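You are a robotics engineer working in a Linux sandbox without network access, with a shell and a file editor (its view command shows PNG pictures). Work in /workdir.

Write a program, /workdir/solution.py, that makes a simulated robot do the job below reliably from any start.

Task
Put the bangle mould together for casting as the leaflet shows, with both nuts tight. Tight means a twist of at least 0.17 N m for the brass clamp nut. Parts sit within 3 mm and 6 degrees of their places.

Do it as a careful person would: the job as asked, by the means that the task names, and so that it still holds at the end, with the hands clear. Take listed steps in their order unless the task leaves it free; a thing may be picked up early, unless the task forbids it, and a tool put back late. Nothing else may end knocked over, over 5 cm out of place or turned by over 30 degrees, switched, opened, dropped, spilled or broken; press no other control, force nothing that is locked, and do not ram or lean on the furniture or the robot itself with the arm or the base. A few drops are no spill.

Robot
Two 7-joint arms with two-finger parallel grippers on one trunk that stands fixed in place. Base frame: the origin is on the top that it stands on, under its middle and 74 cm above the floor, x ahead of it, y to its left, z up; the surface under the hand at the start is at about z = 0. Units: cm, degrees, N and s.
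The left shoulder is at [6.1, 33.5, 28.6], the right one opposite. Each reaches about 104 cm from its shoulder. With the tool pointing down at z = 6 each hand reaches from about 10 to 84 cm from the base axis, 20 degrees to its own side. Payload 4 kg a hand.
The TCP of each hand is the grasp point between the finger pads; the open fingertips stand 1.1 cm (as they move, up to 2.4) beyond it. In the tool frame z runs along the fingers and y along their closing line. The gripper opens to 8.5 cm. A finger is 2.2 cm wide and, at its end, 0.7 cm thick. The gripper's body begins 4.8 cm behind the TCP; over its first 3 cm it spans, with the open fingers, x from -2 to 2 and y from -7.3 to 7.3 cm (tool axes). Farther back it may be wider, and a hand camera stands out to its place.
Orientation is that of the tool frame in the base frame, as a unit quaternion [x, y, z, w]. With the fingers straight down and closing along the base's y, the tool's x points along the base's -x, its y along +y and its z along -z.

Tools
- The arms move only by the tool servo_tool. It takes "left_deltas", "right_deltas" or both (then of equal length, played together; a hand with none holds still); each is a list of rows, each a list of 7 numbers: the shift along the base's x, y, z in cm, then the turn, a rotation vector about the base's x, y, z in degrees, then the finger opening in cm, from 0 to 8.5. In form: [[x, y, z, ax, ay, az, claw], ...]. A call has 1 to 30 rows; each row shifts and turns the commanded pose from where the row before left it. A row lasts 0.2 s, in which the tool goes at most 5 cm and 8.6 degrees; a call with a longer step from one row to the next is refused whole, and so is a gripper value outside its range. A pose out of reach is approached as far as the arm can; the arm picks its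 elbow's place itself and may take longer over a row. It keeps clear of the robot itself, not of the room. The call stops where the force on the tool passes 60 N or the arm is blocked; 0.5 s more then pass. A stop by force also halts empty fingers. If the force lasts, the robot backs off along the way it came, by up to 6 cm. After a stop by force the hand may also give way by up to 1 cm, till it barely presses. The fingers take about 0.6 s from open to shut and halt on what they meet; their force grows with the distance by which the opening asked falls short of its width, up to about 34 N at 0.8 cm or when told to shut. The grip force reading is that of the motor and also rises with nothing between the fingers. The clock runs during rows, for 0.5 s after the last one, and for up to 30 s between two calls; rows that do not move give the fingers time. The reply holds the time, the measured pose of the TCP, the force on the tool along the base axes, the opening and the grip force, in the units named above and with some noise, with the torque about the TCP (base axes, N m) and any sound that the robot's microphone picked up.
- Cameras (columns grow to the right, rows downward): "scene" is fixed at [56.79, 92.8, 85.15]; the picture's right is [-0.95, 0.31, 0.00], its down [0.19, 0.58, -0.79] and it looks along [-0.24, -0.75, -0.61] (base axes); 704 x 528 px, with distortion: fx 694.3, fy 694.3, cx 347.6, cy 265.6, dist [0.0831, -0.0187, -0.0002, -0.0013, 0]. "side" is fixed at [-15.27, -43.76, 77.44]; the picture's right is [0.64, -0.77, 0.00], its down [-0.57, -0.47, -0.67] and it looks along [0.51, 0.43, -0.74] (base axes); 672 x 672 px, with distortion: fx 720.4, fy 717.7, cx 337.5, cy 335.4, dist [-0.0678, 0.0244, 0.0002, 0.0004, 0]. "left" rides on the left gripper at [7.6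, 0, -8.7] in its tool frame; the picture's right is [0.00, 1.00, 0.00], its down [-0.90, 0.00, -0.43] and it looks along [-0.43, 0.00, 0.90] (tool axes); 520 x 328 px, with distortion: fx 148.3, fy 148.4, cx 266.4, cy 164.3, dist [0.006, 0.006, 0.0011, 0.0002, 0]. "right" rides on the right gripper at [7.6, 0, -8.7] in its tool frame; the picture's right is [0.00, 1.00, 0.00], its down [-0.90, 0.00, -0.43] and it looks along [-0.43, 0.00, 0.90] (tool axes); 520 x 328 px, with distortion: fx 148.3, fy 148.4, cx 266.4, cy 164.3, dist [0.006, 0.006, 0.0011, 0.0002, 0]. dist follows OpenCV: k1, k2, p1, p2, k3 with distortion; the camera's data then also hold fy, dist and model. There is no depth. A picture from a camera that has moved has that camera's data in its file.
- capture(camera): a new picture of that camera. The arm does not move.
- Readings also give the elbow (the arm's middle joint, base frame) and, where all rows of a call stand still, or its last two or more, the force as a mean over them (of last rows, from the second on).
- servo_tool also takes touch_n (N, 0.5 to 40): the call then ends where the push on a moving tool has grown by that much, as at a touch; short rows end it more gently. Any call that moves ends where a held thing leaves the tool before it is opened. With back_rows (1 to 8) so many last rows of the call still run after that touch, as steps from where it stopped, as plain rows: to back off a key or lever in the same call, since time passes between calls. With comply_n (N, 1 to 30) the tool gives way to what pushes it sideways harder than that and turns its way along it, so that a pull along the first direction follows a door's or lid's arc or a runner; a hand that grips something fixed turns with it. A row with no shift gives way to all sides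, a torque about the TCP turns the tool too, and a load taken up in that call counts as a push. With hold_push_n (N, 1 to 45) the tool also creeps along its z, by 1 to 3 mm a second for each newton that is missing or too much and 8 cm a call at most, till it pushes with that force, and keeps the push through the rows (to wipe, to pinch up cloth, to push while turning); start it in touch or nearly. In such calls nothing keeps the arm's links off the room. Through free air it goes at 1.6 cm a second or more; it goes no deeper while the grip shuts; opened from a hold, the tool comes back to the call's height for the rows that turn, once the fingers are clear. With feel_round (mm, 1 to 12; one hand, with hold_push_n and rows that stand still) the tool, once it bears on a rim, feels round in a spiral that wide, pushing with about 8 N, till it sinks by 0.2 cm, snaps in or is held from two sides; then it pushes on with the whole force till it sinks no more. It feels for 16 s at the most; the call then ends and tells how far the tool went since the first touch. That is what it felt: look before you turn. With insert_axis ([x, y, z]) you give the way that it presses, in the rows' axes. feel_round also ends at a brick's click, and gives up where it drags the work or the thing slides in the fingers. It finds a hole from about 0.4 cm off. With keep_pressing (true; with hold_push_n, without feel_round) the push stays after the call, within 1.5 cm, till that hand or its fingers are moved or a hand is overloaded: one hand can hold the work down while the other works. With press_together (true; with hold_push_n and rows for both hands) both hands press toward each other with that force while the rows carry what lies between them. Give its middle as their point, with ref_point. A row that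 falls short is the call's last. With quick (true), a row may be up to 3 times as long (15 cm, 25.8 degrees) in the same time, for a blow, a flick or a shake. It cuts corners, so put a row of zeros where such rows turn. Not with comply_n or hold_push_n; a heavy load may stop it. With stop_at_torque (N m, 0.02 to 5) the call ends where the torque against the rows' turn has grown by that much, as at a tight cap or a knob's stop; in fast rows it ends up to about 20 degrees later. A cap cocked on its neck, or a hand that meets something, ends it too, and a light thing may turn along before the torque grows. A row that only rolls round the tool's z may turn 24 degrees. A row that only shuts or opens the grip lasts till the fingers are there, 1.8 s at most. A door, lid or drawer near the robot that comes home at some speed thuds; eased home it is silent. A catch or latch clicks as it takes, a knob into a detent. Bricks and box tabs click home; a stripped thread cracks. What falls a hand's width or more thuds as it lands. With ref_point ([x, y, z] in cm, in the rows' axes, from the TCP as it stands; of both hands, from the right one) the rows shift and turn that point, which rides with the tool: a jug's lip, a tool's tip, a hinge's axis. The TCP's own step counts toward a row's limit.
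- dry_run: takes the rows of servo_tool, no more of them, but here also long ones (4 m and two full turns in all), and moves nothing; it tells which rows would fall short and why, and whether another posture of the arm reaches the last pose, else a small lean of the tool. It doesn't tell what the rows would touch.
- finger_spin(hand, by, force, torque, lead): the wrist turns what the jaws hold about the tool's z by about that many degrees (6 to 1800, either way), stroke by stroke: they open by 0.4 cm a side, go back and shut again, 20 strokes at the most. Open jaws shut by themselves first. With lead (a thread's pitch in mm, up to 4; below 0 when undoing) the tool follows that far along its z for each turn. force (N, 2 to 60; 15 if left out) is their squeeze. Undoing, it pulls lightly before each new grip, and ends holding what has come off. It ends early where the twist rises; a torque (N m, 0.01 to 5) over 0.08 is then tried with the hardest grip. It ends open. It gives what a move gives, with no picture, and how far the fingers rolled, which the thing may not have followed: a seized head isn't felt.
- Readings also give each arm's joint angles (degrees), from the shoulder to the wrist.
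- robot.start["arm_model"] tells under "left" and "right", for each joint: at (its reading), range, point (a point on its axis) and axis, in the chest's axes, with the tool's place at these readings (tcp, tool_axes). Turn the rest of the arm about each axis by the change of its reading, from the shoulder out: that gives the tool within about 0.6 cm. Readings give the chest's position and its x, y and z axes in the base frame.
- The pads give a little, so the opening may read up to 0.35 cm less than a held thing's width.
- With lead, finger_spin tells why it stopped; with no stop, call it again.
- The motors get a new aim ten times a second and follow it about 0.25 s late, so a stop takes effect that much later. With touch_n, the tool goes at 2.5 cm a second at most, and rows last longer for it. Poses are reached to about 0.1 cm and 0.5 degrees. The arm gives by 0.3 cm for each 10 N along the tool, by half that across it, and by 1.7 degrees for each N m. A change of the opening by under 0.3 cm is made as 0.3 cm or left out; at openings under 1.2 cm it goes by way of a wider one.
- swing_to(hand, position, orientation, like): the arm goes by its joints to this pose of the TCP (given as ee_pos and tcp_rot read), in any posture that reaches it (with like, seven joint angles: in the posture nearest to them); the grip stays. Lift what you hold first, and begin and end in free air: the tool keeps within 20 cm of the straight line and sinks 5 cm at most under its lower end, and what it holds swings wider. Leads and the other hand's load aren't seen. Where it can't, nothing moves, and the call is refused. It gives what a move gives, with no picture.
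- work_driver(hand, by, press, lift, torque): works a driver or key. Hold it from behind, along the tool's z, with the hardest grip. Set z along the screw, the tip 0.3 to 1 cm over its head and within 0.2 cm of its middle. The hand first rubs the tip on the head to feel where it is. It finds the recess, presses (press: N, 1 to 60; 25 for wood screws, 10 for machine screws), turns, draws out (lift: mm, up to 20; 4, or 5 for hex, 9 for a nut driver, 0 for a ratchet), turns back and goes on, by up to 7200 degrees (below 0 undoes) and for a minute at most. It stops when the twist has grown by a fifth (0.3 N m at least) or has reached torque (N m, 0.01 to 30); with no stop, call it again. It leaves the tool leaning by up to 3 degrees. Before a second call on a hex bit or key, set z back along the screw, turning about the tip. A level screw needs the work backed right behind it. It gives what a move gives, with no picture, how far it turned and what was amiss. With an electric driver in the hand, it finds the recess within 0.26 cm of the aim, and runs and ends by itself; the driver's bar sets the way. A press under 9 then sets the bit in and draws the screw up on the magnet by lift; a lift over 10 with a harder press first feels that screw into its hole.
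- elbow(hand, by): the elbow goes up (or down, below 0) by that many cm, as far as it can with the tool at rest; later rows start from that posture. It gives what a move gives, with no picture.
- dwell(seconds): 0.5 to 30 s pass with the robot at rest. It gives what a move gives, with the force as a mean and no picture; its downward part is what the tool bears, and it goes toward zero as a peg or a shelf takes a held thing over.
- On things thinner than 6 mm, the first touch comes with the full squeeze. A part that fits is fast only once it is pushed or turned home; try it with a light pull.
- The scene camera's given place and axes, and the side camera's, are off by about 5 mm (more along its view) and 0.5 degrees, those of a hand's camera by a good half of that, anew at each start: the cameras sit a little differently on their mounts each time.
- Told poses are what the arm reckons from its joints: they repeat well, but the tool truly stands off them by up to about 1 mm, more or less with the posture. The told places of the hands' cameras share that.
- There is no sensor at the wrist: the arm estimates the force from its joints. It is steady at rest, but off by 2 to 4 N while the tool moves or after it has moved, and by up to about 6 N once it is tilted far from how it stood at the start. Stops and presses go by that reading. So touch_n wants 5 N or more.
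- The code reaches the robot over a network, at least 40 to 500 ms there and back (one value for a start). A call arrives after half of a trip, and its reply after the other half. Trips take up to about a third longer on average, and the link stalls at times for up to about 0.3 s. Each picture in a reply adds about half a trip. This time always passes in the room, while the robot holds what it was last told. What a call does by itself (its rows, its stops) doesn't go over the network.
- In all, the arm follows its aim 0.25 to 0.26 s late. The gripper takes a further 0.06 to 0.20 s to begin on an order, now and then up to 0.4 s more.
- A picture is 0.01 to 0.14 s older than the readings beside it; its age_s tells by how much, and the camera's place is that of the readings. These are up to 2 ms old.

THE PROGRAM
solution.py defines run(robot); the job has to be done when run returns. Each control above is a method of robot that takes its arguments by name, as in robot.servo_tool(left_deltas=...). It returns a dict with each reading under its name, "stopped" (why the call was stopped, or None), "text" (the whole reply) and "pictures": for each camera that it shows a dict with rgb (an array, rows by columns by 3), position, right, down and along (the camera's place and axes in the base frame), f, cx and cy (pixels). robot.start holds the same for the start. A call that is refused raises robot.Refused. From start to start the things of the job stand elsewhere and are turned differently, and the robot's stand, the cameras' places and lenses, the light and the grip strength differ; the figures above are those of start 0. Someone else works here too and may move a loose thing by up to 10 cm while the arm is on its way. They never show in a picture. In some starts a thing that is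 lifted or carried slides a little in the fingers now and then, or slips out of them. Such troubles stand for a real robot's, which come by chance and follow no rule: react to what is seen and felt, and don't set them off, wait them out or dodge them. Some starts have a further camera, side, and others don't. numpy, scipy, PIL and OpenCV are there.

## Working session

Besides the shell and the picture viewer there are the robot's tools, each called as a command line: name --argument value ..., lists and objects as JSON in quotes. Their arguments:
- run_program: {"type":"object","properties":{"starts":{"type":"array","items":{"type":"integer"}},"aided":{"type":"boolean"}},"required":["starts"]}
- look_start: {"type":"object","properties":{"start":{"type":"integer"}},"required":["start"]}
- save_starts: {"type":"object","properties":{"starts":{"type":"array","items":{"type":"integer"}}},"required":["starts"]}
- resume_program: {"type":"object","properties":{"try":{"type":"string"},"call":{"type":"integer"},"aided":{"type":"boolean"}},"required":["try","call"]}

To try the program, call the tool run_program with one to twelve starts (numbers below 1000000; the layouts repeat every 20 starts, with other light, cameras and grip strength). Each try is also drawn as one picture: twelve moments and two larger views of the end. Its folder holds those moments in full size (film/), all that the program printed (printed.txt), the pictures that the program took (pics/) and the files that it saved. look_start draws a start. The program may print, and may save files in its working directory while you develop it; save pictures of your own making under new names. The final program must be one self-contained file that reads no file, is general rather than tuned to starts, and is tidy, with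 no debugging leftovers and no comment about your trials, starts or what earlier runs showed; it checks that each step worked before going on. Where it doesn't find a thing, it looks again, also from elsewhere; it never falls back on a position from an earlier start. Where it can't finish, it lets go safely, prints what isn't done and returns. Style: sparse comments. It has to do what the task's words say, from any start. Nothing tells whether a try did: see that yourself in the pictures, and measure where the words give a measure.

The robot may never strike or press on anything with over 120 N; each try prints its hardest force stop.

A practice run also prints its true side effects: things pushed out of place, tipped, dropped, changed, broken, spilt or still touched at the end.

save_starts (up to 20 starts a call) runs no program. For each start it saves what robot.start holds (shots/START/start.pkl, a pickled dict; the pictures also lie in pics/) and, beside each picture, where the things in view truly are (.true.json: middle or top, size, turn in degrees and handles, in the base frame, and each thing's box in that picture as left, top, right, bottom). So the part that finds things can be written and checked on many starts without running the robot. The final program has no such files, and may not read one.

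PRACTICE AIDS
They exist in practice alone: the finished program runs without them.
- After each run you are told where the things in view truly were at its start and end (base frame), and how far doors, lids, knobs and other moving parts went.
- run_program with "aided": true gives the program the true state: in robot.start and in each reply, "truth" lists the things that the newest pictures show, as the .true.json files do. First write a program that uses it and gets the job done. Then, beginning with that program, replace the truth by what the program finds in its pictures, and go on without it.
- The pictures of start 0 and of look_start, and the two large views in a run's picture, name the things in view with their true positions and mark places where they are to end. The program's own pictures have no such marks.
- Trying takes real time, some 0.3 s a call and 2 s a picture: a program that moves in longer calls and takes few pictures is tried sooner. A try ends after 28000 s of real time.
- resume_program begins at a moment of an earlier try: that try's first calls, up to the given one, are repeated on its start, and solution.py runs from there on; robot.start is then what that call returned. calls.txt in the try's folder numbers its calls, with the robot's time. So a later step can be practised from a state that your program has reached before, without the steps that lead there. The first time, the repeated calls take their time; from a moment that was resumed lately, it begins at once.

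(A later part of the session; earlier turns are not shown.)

View /workdir/w/a.png

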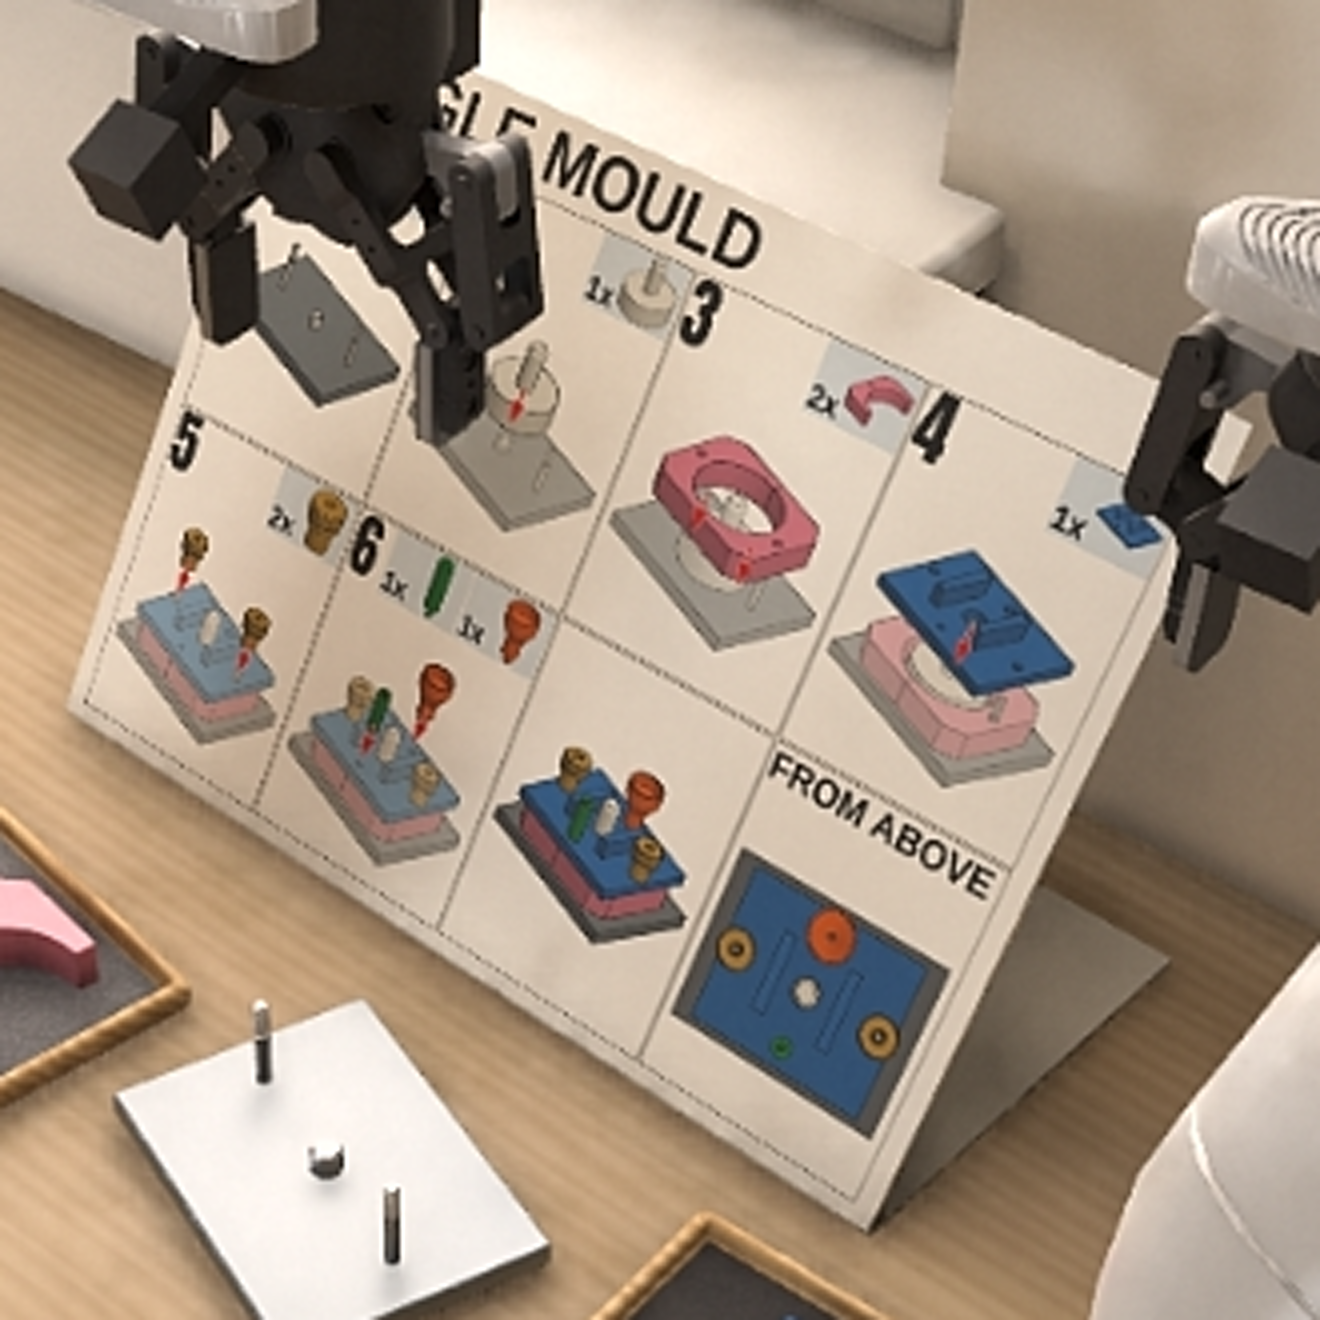

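View /workdir/w/m_scene0.png

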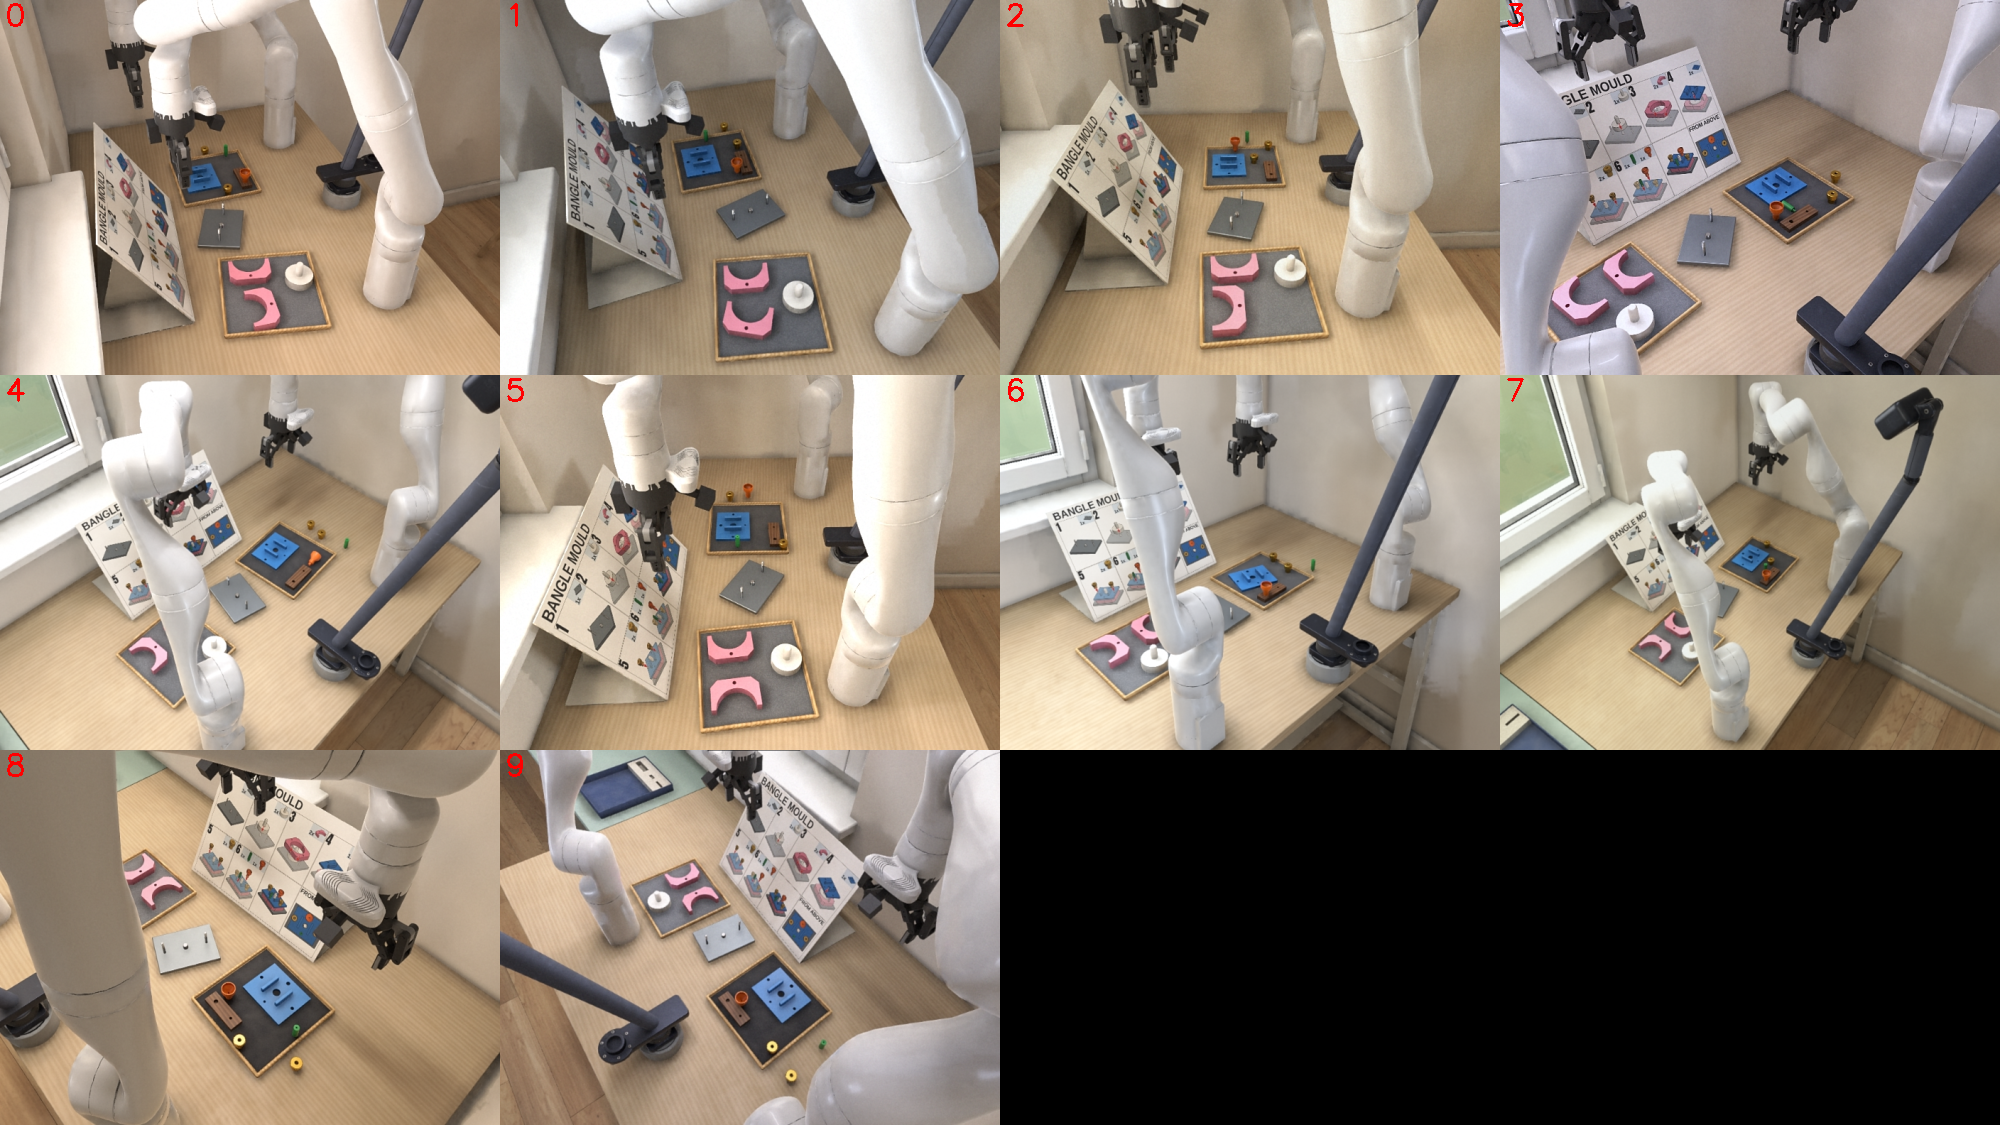

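View /workdir/w/m_side0.png

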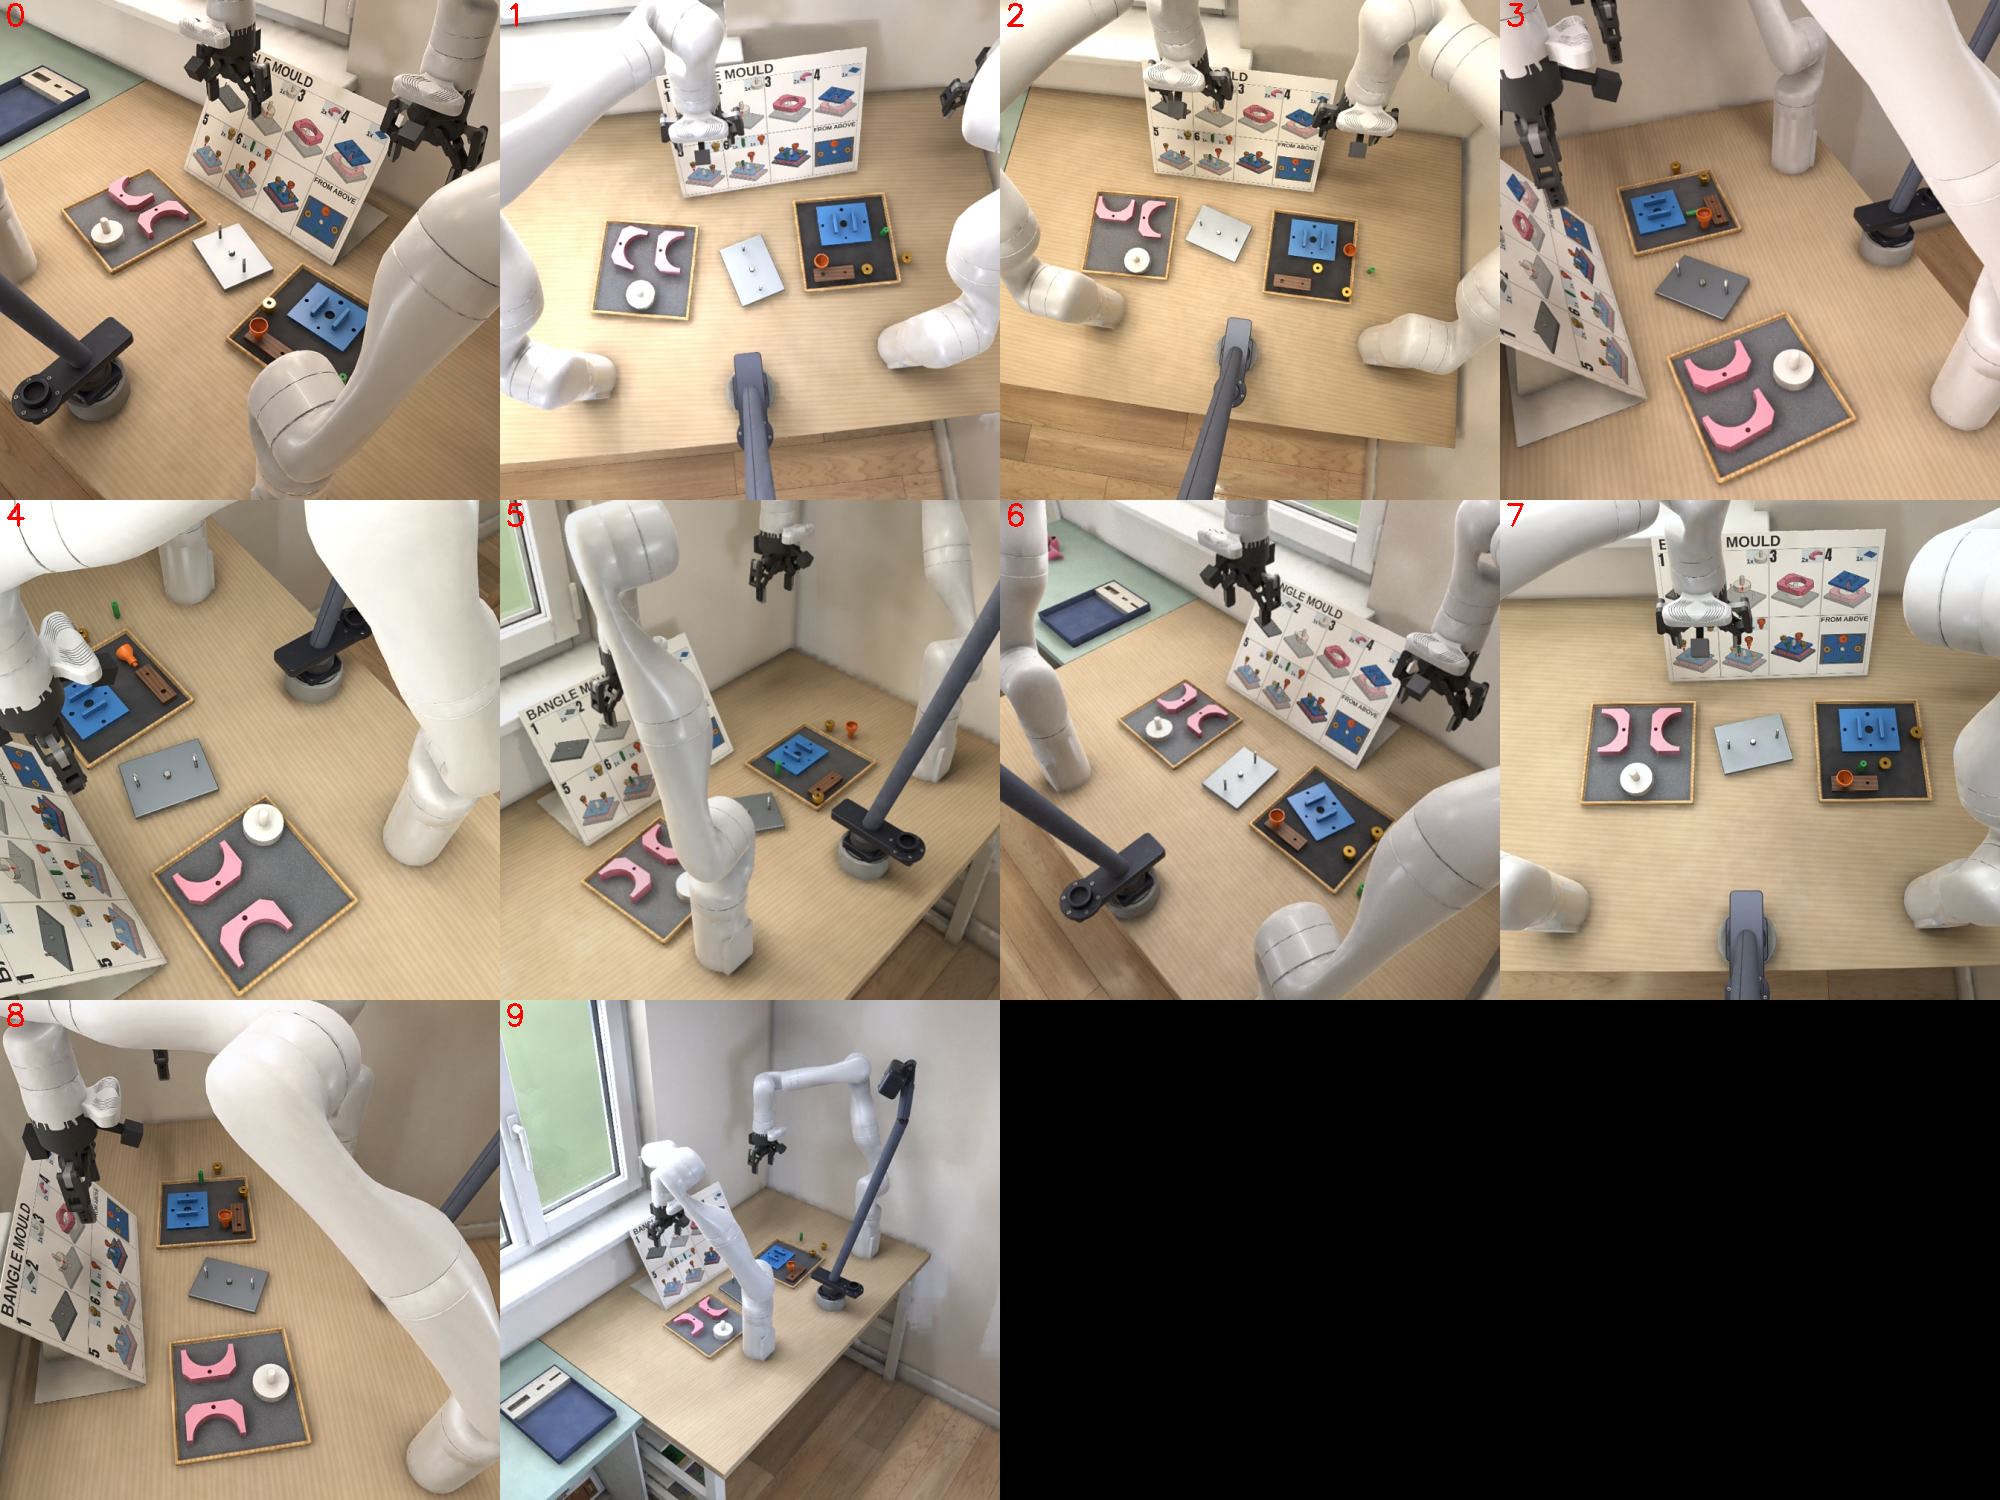

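View /workdir/w/m_side1.png

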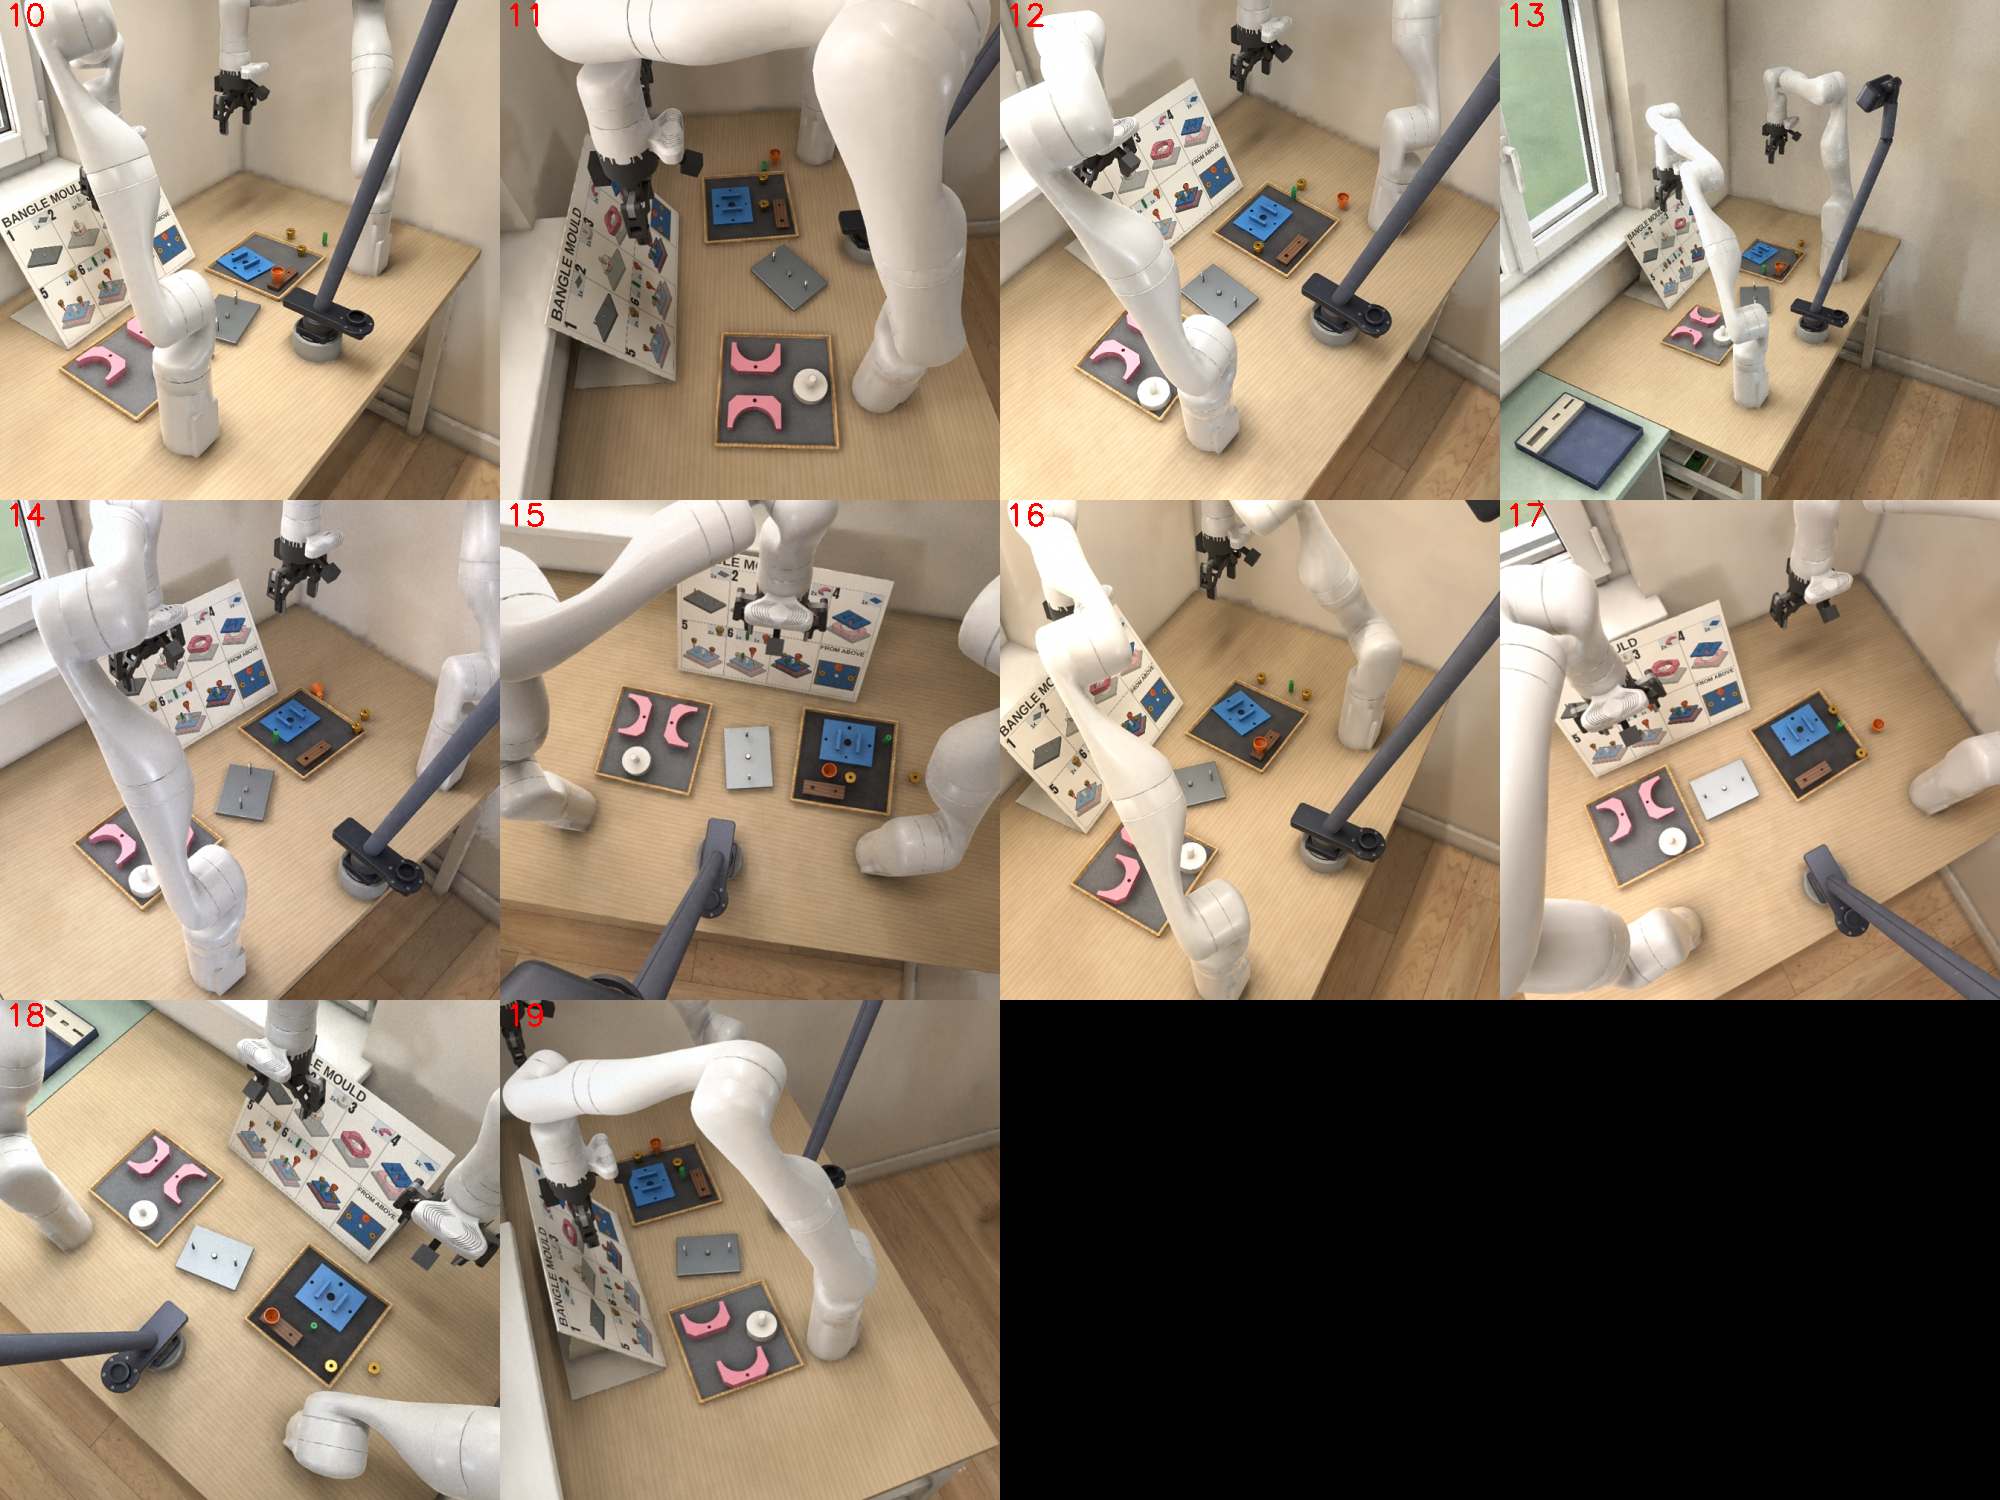

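look_start --start 14

```text
t: 0.0
left_ee_pos: [43.76, 14.09, 33.09]
left_tcp_rot: [0.0, 1.0, 0.0, 0.0]
left_contact_force: [0.0, 0.0, 0.1]
left_wrist_torque: [0.0, 0.0, 0.0]
left_gripper_width: 8.52
left_grip_force: 0.0
left_joint angles: [-2.8, 20.3, -42.2, 82.8, 13.6, 82.1, 140.5]
left_elbow: [20.08, 34.4, 68.19]
right_ee_pos: [41.05, -20.8, 34.47]
right_tcp_rot: [0.0, 1.0, -0.001, 0.001]
right_contact_force: [0.0, 0.0, 0.0]
right_wrist_torque: [0.01, 0.0, -0.01]
right_gripper_width: 8.52
right_grip_force: 0.1
right_joint angles: [-32.8, 21.0, -72.8, 89.1, 20.3, 84.8, 139.2]
right_elbow: [17.7, -41.7, 68.09]
chest position: [-0.0, -0.01, 28.56]
chest axes: [[1.0, 0.0004, 0.0], [-0.0004, 1.0, 0.0], [0.0, 0.0, 1.0]]
pictures: runs/002_start14/pics/000_scene.png, runs/002_start14/pics/000_right.png, runs/002_start14/pics/000_left.png, runs/002_start14/pics/000_side.png
```

```bash
cd /workdir; cat > w/head.py <<'E'
import pickle, time
import numpy as np
from scipy.spatial.transform import Rotation as Rot

def down(yaw, pitch=0):
    return Rot.from_euler('z', yaw, degrees=True) * Rot.from_euler('y', -pitch, degrees=True) * Rot.from_quat([0, 1, 0, 0])

class X:
    def __init__(s, robot):
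        s.r = robot; s.last = robot.start; s.log = []
        s.p = {h: np.array(robot.start[h + '_ee_pos'], float) for h in ('left', 'right')}
        s.R = {h: Rot.from_quat(robot.start[h + '_tcp_rot']) for h in ('left', 'right')}
        s.w = {'left': 8.5, 'right': 8.5}
    def go(s, h, p, R=None, w=None, step=4.0, still=1, **kw):
        R = s.R[h] if R is None else R
        if w is not None: s.w[h] = w
        d = np.array(p, float) - s.p[h]; rv = np.degrees((R * s.R[h].inv()).as_rotvec())
        n = max(1, int(np.ceil(max(np.linalg.norm(d) / step, np.linalg.norm(rv) / 8))))
        rows = [[*(d / n), *(rv / n), s.w[h]]] * n + [[0] * 6 + [s.w[h]]] * still
        rows = [[float(v) for v in r] for r in rows]
        for i in range(0, len(rows), 30):
            s.last = s.r.servo_tool(**{h + '_deltas': rows[i:i + 30]}, **kw)
        s.p[h] = np.array(p, float); s.R[h] = R
        o = s.last
        print(h, 't', o['t'], 'goal', np.round(p, 2), 'at', o[h + '_ee_pos'], 'rerr', np.round(np.degrees((Rot.from_quat(o[h + '_tcp_rot']) * R.inv()).as_rotvec()), 2), 'F', o[h + '_contact_force'], 'w', o[h + '_gripper_width'], o[h + '_grip_force'], 'J', o[h + '_joint angles'], o['stopped'], list(o['pictures']))
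        if o['stopped']:
            s.p[h] = np.array(o[h + '_ee_pos'], float)
        return o
    def snap(s, cam, tag=''):
        o = s.last if cam in s.last['pictures'] else s.r.capture(camera=cam)
        s.log.append((tag, cam, o)); return o
    def save(s):
        pickle.dump(s.log, open('log.pkl', 'wb'))
def things(o, name):
    return [t for t in o['truth'] if t['name'] == name]
E
cat w/head.py > solution.py; cat >> solution.py <<'E'
def run(robot):
    x = X(robot)
    print(robot.start['truth'] if 'truth' in robot.start else None)
    print([m for m in dir(robot) if not m.startswith('_')])
    o = x.go('right', [30, -25, 25]); print(o['text']); print(o.keys())
    o = x.go('left', [30, 12, 25])
    o = robot.capture(camera='side'); print(o['text']); print(o.keys())
    for y in (18, 6, -6):
        x.go('left', [46, y, 22], down(0, 35)); x.snap('left', 'leaf')
    x.go('left', [46, -6, 14], down(0, 35)); x.snap('left', 'leaf')
    x.go('left', [35, 6, 22], down(0))
    for p, yaw in (([36, 2, 12], 0), ([34.7, 2.3, 8], -21), ([34.7, 2.3, 8], 69), ([34.7, 2.3, 8], -111), ([34.7, 2.3, 12], 0),([33, 19.4, 10], 0), ([33, 19.4, 5], 0), ([33.5, 30, 5], 0), ([33.5, 30, 9], 0), ([24, 24.3, 9], 0), ([24, 24.3, 9], -60), ([28, 24.3, 20], 0)):
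        x.go('left', p, down(yaw)); x.snap('left')
    for p, yaw in (([34, -20, 16], 0), ([38, -20, 6], 0), ([34.8, -20, 6], 90), ([34.8, -20, 8], 0), ([26, -13.5, 8], 0), ([29, -11, 8], 0), ([29, -11, 5.2], 0), ([29, -11, 8], 0), ([26, -30, 7], 0), ([28, -25, 20], 0)):
        x.go('right', p, down(yaw)); x.snap('right')
    x.save()
E
```

```text
(no output)
```

run_program --starts '[0]' --aided true

```text
start 0: the program ran to its end; ended at 61 s after 56 calls; force stops 0; side effects: none; picture: runs/003_start0/film.png
truly, at the start (base frame, cm): mould base plate middle [34.7, 2.3, 2.5], turned -111.0 degrees; mould core middle [22.7, 24.3, 3.2], turned 8.0 degrees; pink half shell middle [33.5, 30.0, 1.5], turned 176.0 degrees; pink half shell middle [32.8, 19.4, 1.5], turned 79.0 degrees; blue mould plate middle [34.8, -20.0, 1.6], turned -90.0 degrees; orange pouring cone middle [23.3, -13.5, 3.1], turned -90.0 degrees; green vent tube middle [24.5, -29.0, 2.5], turned 173.0 degrees; brass clamp nut middle [30.2, -32.5, 1.3], turned 23.0 degrees; brass clamp nut middle [29.1, -11.1, 1.8], turned 4.0 degrees; leaflet middle [55.8, 6.5, 13.3], turned -94.0 degrees; black felt tray middle [30.8, -20.0, 0.9], turned -90.0 degrees; grey felt tray middle [29.9, 25.3, 0.6], turned -101.0 degrees
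truly, at the end (base frame, cm): mould base plate middle [34.7, 2.3, 2.5], turned -111.0 degrees; mould core middle [22.7, 24.3, 3.2], turned 8.0 degrees; pink half shell middle [33.5, 30.0, 1.5], turned 176.0 degrees; pink half shell middle [32.8, 19.4, 1.5], turned 79.0 degrees; blue mould plate middle [34.8, -20.0, 1.6], turned -90.0 degrees; orange pouring cone middle [23.3, -13.5, 3.1], turned -90.0 degrees; green vent tube middle [24.5, -29.0, 2.5], turned 173.0 degrees; brass clamp nut middle [30.2, -32.5, 1.3], turned 23.0 degrees; brass clamp nut middle [29.1, -11.1, 1.8], turned 4.0 degrees; black felt tray middle [30.8, -20.0, 0.9], turned -90.0 degrees; grey felt tray middle [29.9, 25.3, 0.6], turned -101.0 degrees; leaflet middle [55.8, 6.5, 13.3], turned -94.0 degrees
 0.2, -1.5] w 8.53 0.0 J [60.5, 41.6, 81.7, 136.6, -56.2, 52.3, -119.3] None []
left t 35.9 goal [24.  24.3  9. ] at [27.44, 26.32, 9.13] rerr [ 0.   -0.46 -0.11] F [-0.4, -0.3, -0.5] w 8.53 0.3 J [76.1, 38.6, 88.2, 145.4, -56.0, 48.9, -124.5] None []
left t 38.4 goal [24.  24.3  9. ] at [27.49, 26.34, 9.08] rerr [ 0.06  0.1  -0.  ] F [-0.2, -0.2, -0.5] w 8.53 0.0 J [70.3, 27.2, 72.0, 144.9, -47.5, 36.0, -78.8] None []
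left t 40.9 goal [28.  24.3 20. ] at [31.51, 26.32, 20.13] rerr [-0.23  0.11  0.23] F [-0.7, 1.0, -0.4] w 8.53 0.1 J [86.2, 37.4, 109.6, 127.7, -37.4, 71.3, -138.3] None []
right t 42.9 goal [ 34 -20  16] at [33.93, -20.03, 15.95] rerr [-0.11  0.    0.  ] F [0.1, -0.7, -0.5] w 8.53 0.2 J [-22.8, 24.2, -61.9, 122.5, 28.6, 49.3, 123.6] None []
right t 44.5 goal [ 38 -20   6] at [37.82, -20.05, 5.95] rerr [0. 0. 0.] F [-0.2, 0.5, 0.5] w 8.53 0.1 J [-9.5, 38.3, -44.3, 123.6, 46.7, 36.5, 111.5] None []
right t 47.8 goal [ 34.8 -20.    6. ] at [34.68, -20.05, 5.97] rerr [ 0.08  0.08 -0.08] F [1.5, 0.5, 0.5] w 8.53 0.1 J [-22.2, 54.6, -73.4, 128.4, 68.3, 57.1, 175.5] None []
right t 51.2 goal [ 34.8 -20.    8. ] at [34.69, -20.08, 8.04] rerr [-0.11 -0.23 -0.11] F [0.9, 0.8, -0.6] w 8.53 0.0 J [-16.8, 38.6, -58.4, 127.6, 52.0, 42.6, 101.8] None []
right t 52.7 goal [ 26.  -13.5   8. ] at [25.86, -13.53, 8.03] rerr [-0.11 -0.23  0.  ] F [0.5, -0.7, -0.6] w 8.53 0.1 J [2.3, 34.9, -58.0, 133.9, 52.2, 38.3, 79.6] None []
right t 53.8 goal [ 29 -11   8] at [28.89, -11.02, 8.04] rerr [-0.11 -0.11  0.  ] F [0.0, -1.6, -1.0] w 8.53 0.0 J [3.3, 38.4, -57.5, 127.1, 51.2, 42.5, 83.3] None []
right t 55.0 goal [ 29.  -11.    5.2] at [28.83, -11.02, 5.19] rerr [-0.11 -0.11  0.  ] F [0.8, 0.3, 0.6] w 8.53 0.2 J [7.4, 41.2, -51.8, 128.6, 57.4, 38.1, 78.0] None []
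right t 56.1 goal [ 29 -11   8] at [28.87, -11.03, 8.03] rerr [ 0.   -0.23  0.  ] F [0.4, -0.4, -1.9] w 8.53 0.1 J [3.5, 38.2, -57.2, 127.2, 51.1, 42.2, 83.3] None []
right t 59.2 goal [ 26 -30   7] at [26.16, -25.91, 7.23] rerr [-0.11  0.57  0.8 ] F [0.3, -1.1, -0.3] w 8.53 0.0 J [-32.7, 52.4, -84.2, 144.5, 69.1, 57.0, 77.4] stopped in row 5 (right hand): the arm was blocked (upper arm on something outside); the commanded pose is now the measured one []
right t 60.6 goal [ 28 -25  20] at [26.77, -25.06, 13.05] rerr [0.34 0.34 1.95] F [0.5, 0.9, 0.8] w 8.53 0.1 J [-39.9, 47.3, -97.0, 138.3, 54.3, 63.2, 89.5] stopped in row 4 (right hand): the arm was blocked; the commanded pose is now the measured one []
```

```bash
cd /workdir; ls runs/003_start0 runs/003_start0/*/; cat runs/003_start0/printed.txt | cut -c1-600; head -20 runs/003_start0/calls.txt
```

```text
runs/003_start0:
calls.txt
film
film.png
log.pkl
pics
printed.txt
solution.py

runs/003_start0/film/:
00_0s.png
01_6s.png
02_13s.png
03_19s.png
04_25s.png
05_31s.png
06_36s.png
07_41s.png
08_48s.png
09_54s.png
10_59s.png
11_61s.png

runs/003_start0/pics/:
000_left.json
000_left.png
000_right.json
000_right.png
000_scene.json
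000_scene.png
000_side.json
000_side.png
003_side.json
003_side.png
006_left.json
006_left.png
008_left.json
008_left.png
010_left.json
010_left.png
012_left.json
012_left.png
016_left.json
016_left.png
018_left.json
018_left.png
021_left.json
021_left.png
024_left.json
024_left.png
026_left.json
026_left.png
029_left.json
029_left.png
031_left.json
031_left.png
033_left.json
033_left.png
035_left.json
035_left.png
038_left.json
038_left.png
040_left.json
040_left.png
043_left.json
043_left.png
045_right.json
045_right.png
047_right.json
047_right.png
050_right.json
050_right.png
052_right.json
052_right.png
054_right.json
054_right.png
057_right.json
057_right.png
059_right.json
059_right.png
061_right.json
061_right.png
064_right.json
064_right.png
066_right.json
066_right.png
[{'name': 'mould base plate', 'centre': [34.7, 2.3, 2.5], 'size': [14.0, 10.4, 5.0], 'yaw': -111.0, 'tilt': 0, 'foot_top_z': [0.0, 5.0]}, {'name': 'mould core', 'centre': [22.7, 24.3, 3.2], 'size': [6.3, 6.3, 5.3], 'yaw': 8.0, 'tilt': 0, 'foot_top_z': [0.5, 5.8]}, {'name': 'pink half shell', 'centre': [33.5, 30.0, 1.5], 'size': [5.8, 9.4, 2.0], 'yaw': 176.0, 'tilt': 0, 'foot_top_z': [0.5, 2.5]}, {'name': 'pink half shell', 'centre': [32.8, 19.4, 1.5], 'size': [5.8, 9.4, 2.0], 'yaw': 79.0, 'tilt': 0, 'foot_top_z': [0.5, 2.5]}, {'name': 'blue mould plate', 'centre': [34.8, -20.0, 1.6], 'size': [
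['Refused', 'start']
right t 2.4 goal [ 30 -25  25] at [29.9, -25.06, 24.97] rerr [ 0.   -0.   -0.11] F [2.3, -0.5, 0.2] w 8.53 0.1 J [-77.7, 10.5, -103.5, 119.9, 11.6, 63.0, 148.6] None []
t: 2.4
left_ee_pos: [44.89, 10.04, 26.23]
left_tcp_rot: [-0.001, 1.0, 0.0, 0.0]
left_contact_force: [0.0, 0.1, -0.3]
left_wrist_torque: [-0.02, 0.0, 0.0]
left_gripper_width: 8.53
left_grip_force: 0.1
left_joint angles: [9.9, 24.8, -30.6, 87.0, 13.0, 71.7, 137.7]
left_elbow: [23.22, 30.63, 66.92]
right_ee_pos: [29.9, -25.06, 24.97]
right_tcp_rot: [0.001, 1.0, 0.0, 0.001]
right_contact_force: [2.3, -0.5, 0.2]
right_wrist_torque: [-0.16, 0.23, -0.06]
right_gripper_width: 8.53
right_grip_force: 0.1
right_joint angles: [-77.7, 10.5, -103.5, 119.9, 11.6, 63.0, 148.6]
right_elbow: [6.2, -40.2, 70.11]
right joints allow a turn about the tool's z of: [340.0, -110.0]
chest position: [-0.01, 0.01, 28.58]
chest axes: [[1.0, 0.0, 0.0], [0.0, 1.0, 0.0], [0.0, 0.0, 1.0]]
dict_keys(['stopped', 'text', 't', 'left_ee_pos', 'left_tcp_rot', 'left_contact_force', 'left_wrist_torque', 'left_gripper_width', 'left_grip_force', 'left_joint angles', 'left_elbow', 'right_ee_pos', 'right_tcp_rot', 'right_contact_force', 'right_wrist_torque', 'right_gripper_width', 'right_grip_force', 'right_joint angles', 'right_elbow', "right joints allow a turn about the tool's z of", 'chest position', 'chest axes', 'truth', 'pictures'])
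left t 4.0 goal [30 12 25] at [29.96, 12.03, 24.98] rerr [ 0.   -0.11  0.  ] F [-0.5, 0.3, 0.1] w 8.53 0.1 J [8.8, 7.6, -35.8, 111.3, 5.1, 62.5, 133.2] None []
taken
dict_keys(['stopped', 'text', 'taken', 'truth', 'pictures'])
left t 6.3 goal [46 18 22] at [45.98, 17.95, 22.04] rerr [ 0.07  0.2  -0.22] F [-1.5, -0.4, -0.2] w 8.53 0.1 J [24.3, 7.7, -10.4, 129.0, 57.6, 23.9, 96.3] None []
left t 8.0 goal [46  6 22] at [46.02, 5.93, 21.98] rerr [ 0.07  0.2  -0.22] F [-0.6, -1.2, -0.8] w 8.53 0.0 J [37.5, 17.7, -16.0, 115.8, 57.2, 38.3, 84.6] None []
left t 9.7 goal [46 -6 22] at [46.04, -6.0, 22.01] rerr [ 0.07 -0.17 -0.22] F [-0.8, -1.0, -0.7] w 8.53 0.0 J [47.5, 29.1, -18.4, 98.0, 55.2, 50.6, 82.3] None []
left t 11.1 goal [46 -6 14] at [45.98, -6.01, 13.95] rerr [ 0.07 -0.17 -0.22] F [0.3, -1.0, -1.0] w 8.53 0.1 J [52.0, 36.0, -12.1, 103.5, 64.6, 41.9, 68.8] None []
left t 13.0 goal [35  6 22] at [34.98, 5.96, 21.99] rerr [0.   0.   0.11] F [-0.4, -0.4, 0.3] w 8.53 0.1 J [10.7, 23.2, -44.2, 101.9, 18.1, 62.2, 118.9] None []
left t 14.4 goal [36  2 12] at [36.0, 1.96, 11.92] rerr [0.11 0.11 0.  ] F [-0.8, 0.3, -0.5] w 8.53 0.1 J [20.7, 35.8, -37.6, 104.0, 27.7, 49.9, 108.5] None []
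left t 16.0 goal [34.7  2.3  8. ] at [34.72, 2.26, 8.04] rerr [ 0.13  0.09 -0.09] F [0.0, 0.2, -1.3] w 8.53 0.0 J [20.0, 40.2, -40.2, 108.2, 36.1, 45.1, 121.0] None []
left t 19.3 goal [34.7  2.3  8. ] at [34.7, 2.27, 8.03] rerr [ 0.25  0.04 -0.19] F [-0.5, 0.6, -0.2] w 8.53 0.0 J [36.0, 34.3, -15.6, 108.9, 14.1, 38.9, 51.2] None []
left t 24.8 goal [34.7  2.3  8. ] at [34.75, 2.31, 8.02] rerr [-0.13  0.19 -0.03] F [0.3, -1.3, -0.7] w 8.53 0.1 J [70.2, 36.1, 34.4, 110.4, -29.8, 42.6, -87.4] None []
left t 28.6 goal [34.7  2.3 12. ] at [34.75, 2.33, 12.11] rerr [ 0.   -0.23  0.  ] F [-0.6, 0.3, -1.3] w 8.53 0.1 J [92.4, 50.0, 77.2, 108.9, -53.5, 68.2, -175.3] None []
left t 30.5 goal [33.  19.4 10. ] at [33.0, 19.4, 10.05] rerr [ 0.   -0.23 -0.11] F [0.0, 0.6, -1.7] w 8.53 0.1 J [80.6, 43.5, 82.5, 131.6, -54.9, 56.6, -142.9] None []
left t 31.9 goal [33.  19.4  5. ] at [32.95, 19.41, 5.06] rerr [ 0.11 -0.23 -0.11] F [-1.9, 0.6, -0.4] w 8.53 0.0 J [74.6, 48.6, 73.1, 134.4, -66.2, 51.6, -134.9] None []
left t 33.6 goal [33.5 30.   5. ] at [33.46, 30.0, 5.11] rerr [ 0.   -0.23 -0.11] F [0.3, -0.6, -0.7] w 8.53 0.1 J [54.5, 46.1, 72.9, 139.0, -67.1, 48.5, -111.0] None []
left t 34.7 goal [33.5 30.   9. ] at [33.51, 30.04, 9.08] rerr [ 0.   -0.23 -0.11] F [-1.7, 0.2, -1.5] w 8.53 0.0 J [60.5, 41.6, 81.7, 136.6, -56.2, 52.3, -119.3] None []
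left t 35.9 goal [24.  24.3  9. ] at [27.44, 26.32, 9.13] rerr [ 0.   -0.46 -0.11] F [-0.4, -0.3, -0.5] w 8.53 0.3 J [76.1, 38.6, 88.2, 145.4, -56.0, 48.9, -124.5] None []
left t 38.4 goal [24.  24.3  9. ] at [27.49, 26.34, 9.08] rerr [ 0.06  0.1  -0.  ] F [-0.2, -0.2, -0.5] w 8.53 0.0 J [70.3, 27.2, 72.0, 144.9, -47.5, 36.0, -78.8] None []
left t 40.9 goal [28.  24.3 20. ] at [31.51, 26.32, 20.13] rerr [-0.23  0.11  0.23] F [-0.7, 1.0, -0.4] w 8.53 0.1 J [86.2, 37.4, 109.6, 127.7, -37.4, 71.3, -138.3] None []
right t 42.9 goal [ 34 -20  16] at [33.93, -20.03, 15.95] rerr [-0.11  0.    0.  ] F [0.1, -0.7, -0.5] w 8.53 0.2 J [-22.8, 24.2, -61.9, 122.5, 28.6, 49.3, 123.6] None []
right t 44.5 goal [ 38 -20   6] at [37.82, -20.05, 5.95] rerr [0. 0. 0.] F [-0.2, 0.5, 0.5] w 8.53 0.1 J [-9.5, 38.3, -44.3, 123.6, 46.7, 36.5, 111.5] None []
right t 47.8 goal [ 34.8 -20.    6. ] at [34.68, -20.05, 5.97] rerr [ 0.08  0.08 -0.08] F [1.5, 0.5, 0.5] w 8.53 0.1 J [-22.2, 54.6, -73.4, 128.4, 68.3, 57.1, 175.5] None []
right t 51.2 goal [ 34.8 -20.    8. ] at [34.69, -20.08, 8.04] rerr [-0.11 -0.23 -0.11] F [0.9, 0.8, -0.6] w 8.53 0.0 J [-16.8, 38.6, -58.4, 127.6, 52.0, 42.6, 101.8] None []
right t 52.7 goal [ 26.  -13.5   8. ] at [25.86, -13.53, 8.03] rerr [-0.11 -0.23  0.  ] F [0.5, -0.7, -0.6] w 8.53 0.1 J [2.3, 34.9, -58.0, 133.9, 52.2, 38.3, 79.6] None []
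right t 53.8 goal [ 29 -11   8] at [28.89, -11.02, 8.04] rerr [-0.11 -0.11  0.  ] F [0.0, -1.6, -1.0] w 8.53 0.0 J [3.3, 38.4, -57.5, 127.1, 51.2, 42.5, 83.3] None []
right t 55.0 goal [ 29.  -11.    5.2] at [28.83, -11.02, 5.19] rerr [-0.11 -0.11  0.  ] F [0.8, 0.3, 0.6] w 8.53 0.2 J [7.4, 41.2, -51.8, 128.6, 57.4, 38.1, 78.0] None []
right t 56.1 goal [ 29 -11   8] at [28.87, -11.03, 8.03] rerr [ 0.   -0.23  0.  ] F [0.4, -0.4, -1.9] w 8.53 0.1 J [3.5, 38.2, -57.2, 127.2, 51.1, 42.2, 83.3] None []
right t 59.2 goal [ 26 -30   7] at [26.16, -25.91, 7.23] rerr [-0.11  0.57  0.8 ] F [0.3, -1.1, -0.3] w 8.53 0.0 J [-32.7, 52.4, -84.2, 144.5, 69.1, 57.0, 77.4] stopped in row 5 (right hand): the arm was blocked (upper arm on something outside); the commanded pose is now the measured one []
right t 60.6 goal [ 28 -25  20] at [26.77, -25.06, 13.05] rerr [0.34 0.34 1.95] F [0.5, 0.9, 0.8] w 8.53 0.1 J [-39.9, 47.3, -97.0, 138.3, 54.3, 63.2, 89.5] stopped in row 4 (right hand): the arm was blocked; the commanded pose is now the measured one []
1 2.4 s servo_tool
2 4.0 s servo_tool
3 4.2 s capture
4 6.3 s servo_tool
5 6.4 s capture
6 8.0 s servo_tool
7 8.1 s capture
8 9.7 s servo_tool
9 9.8 s capture
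10 11.1 s servo_tool
11 11.2 s capture
12 13.0 s servo_tool
13 14.4 s servo_tool
14 14.5 s capture
15 16.0 s servo_tool
16 16.1 s capture
17 19.3 s servo_tool
18 19.4 s capture
19 24.8 s servo_tool
20 24.9 s capture
```

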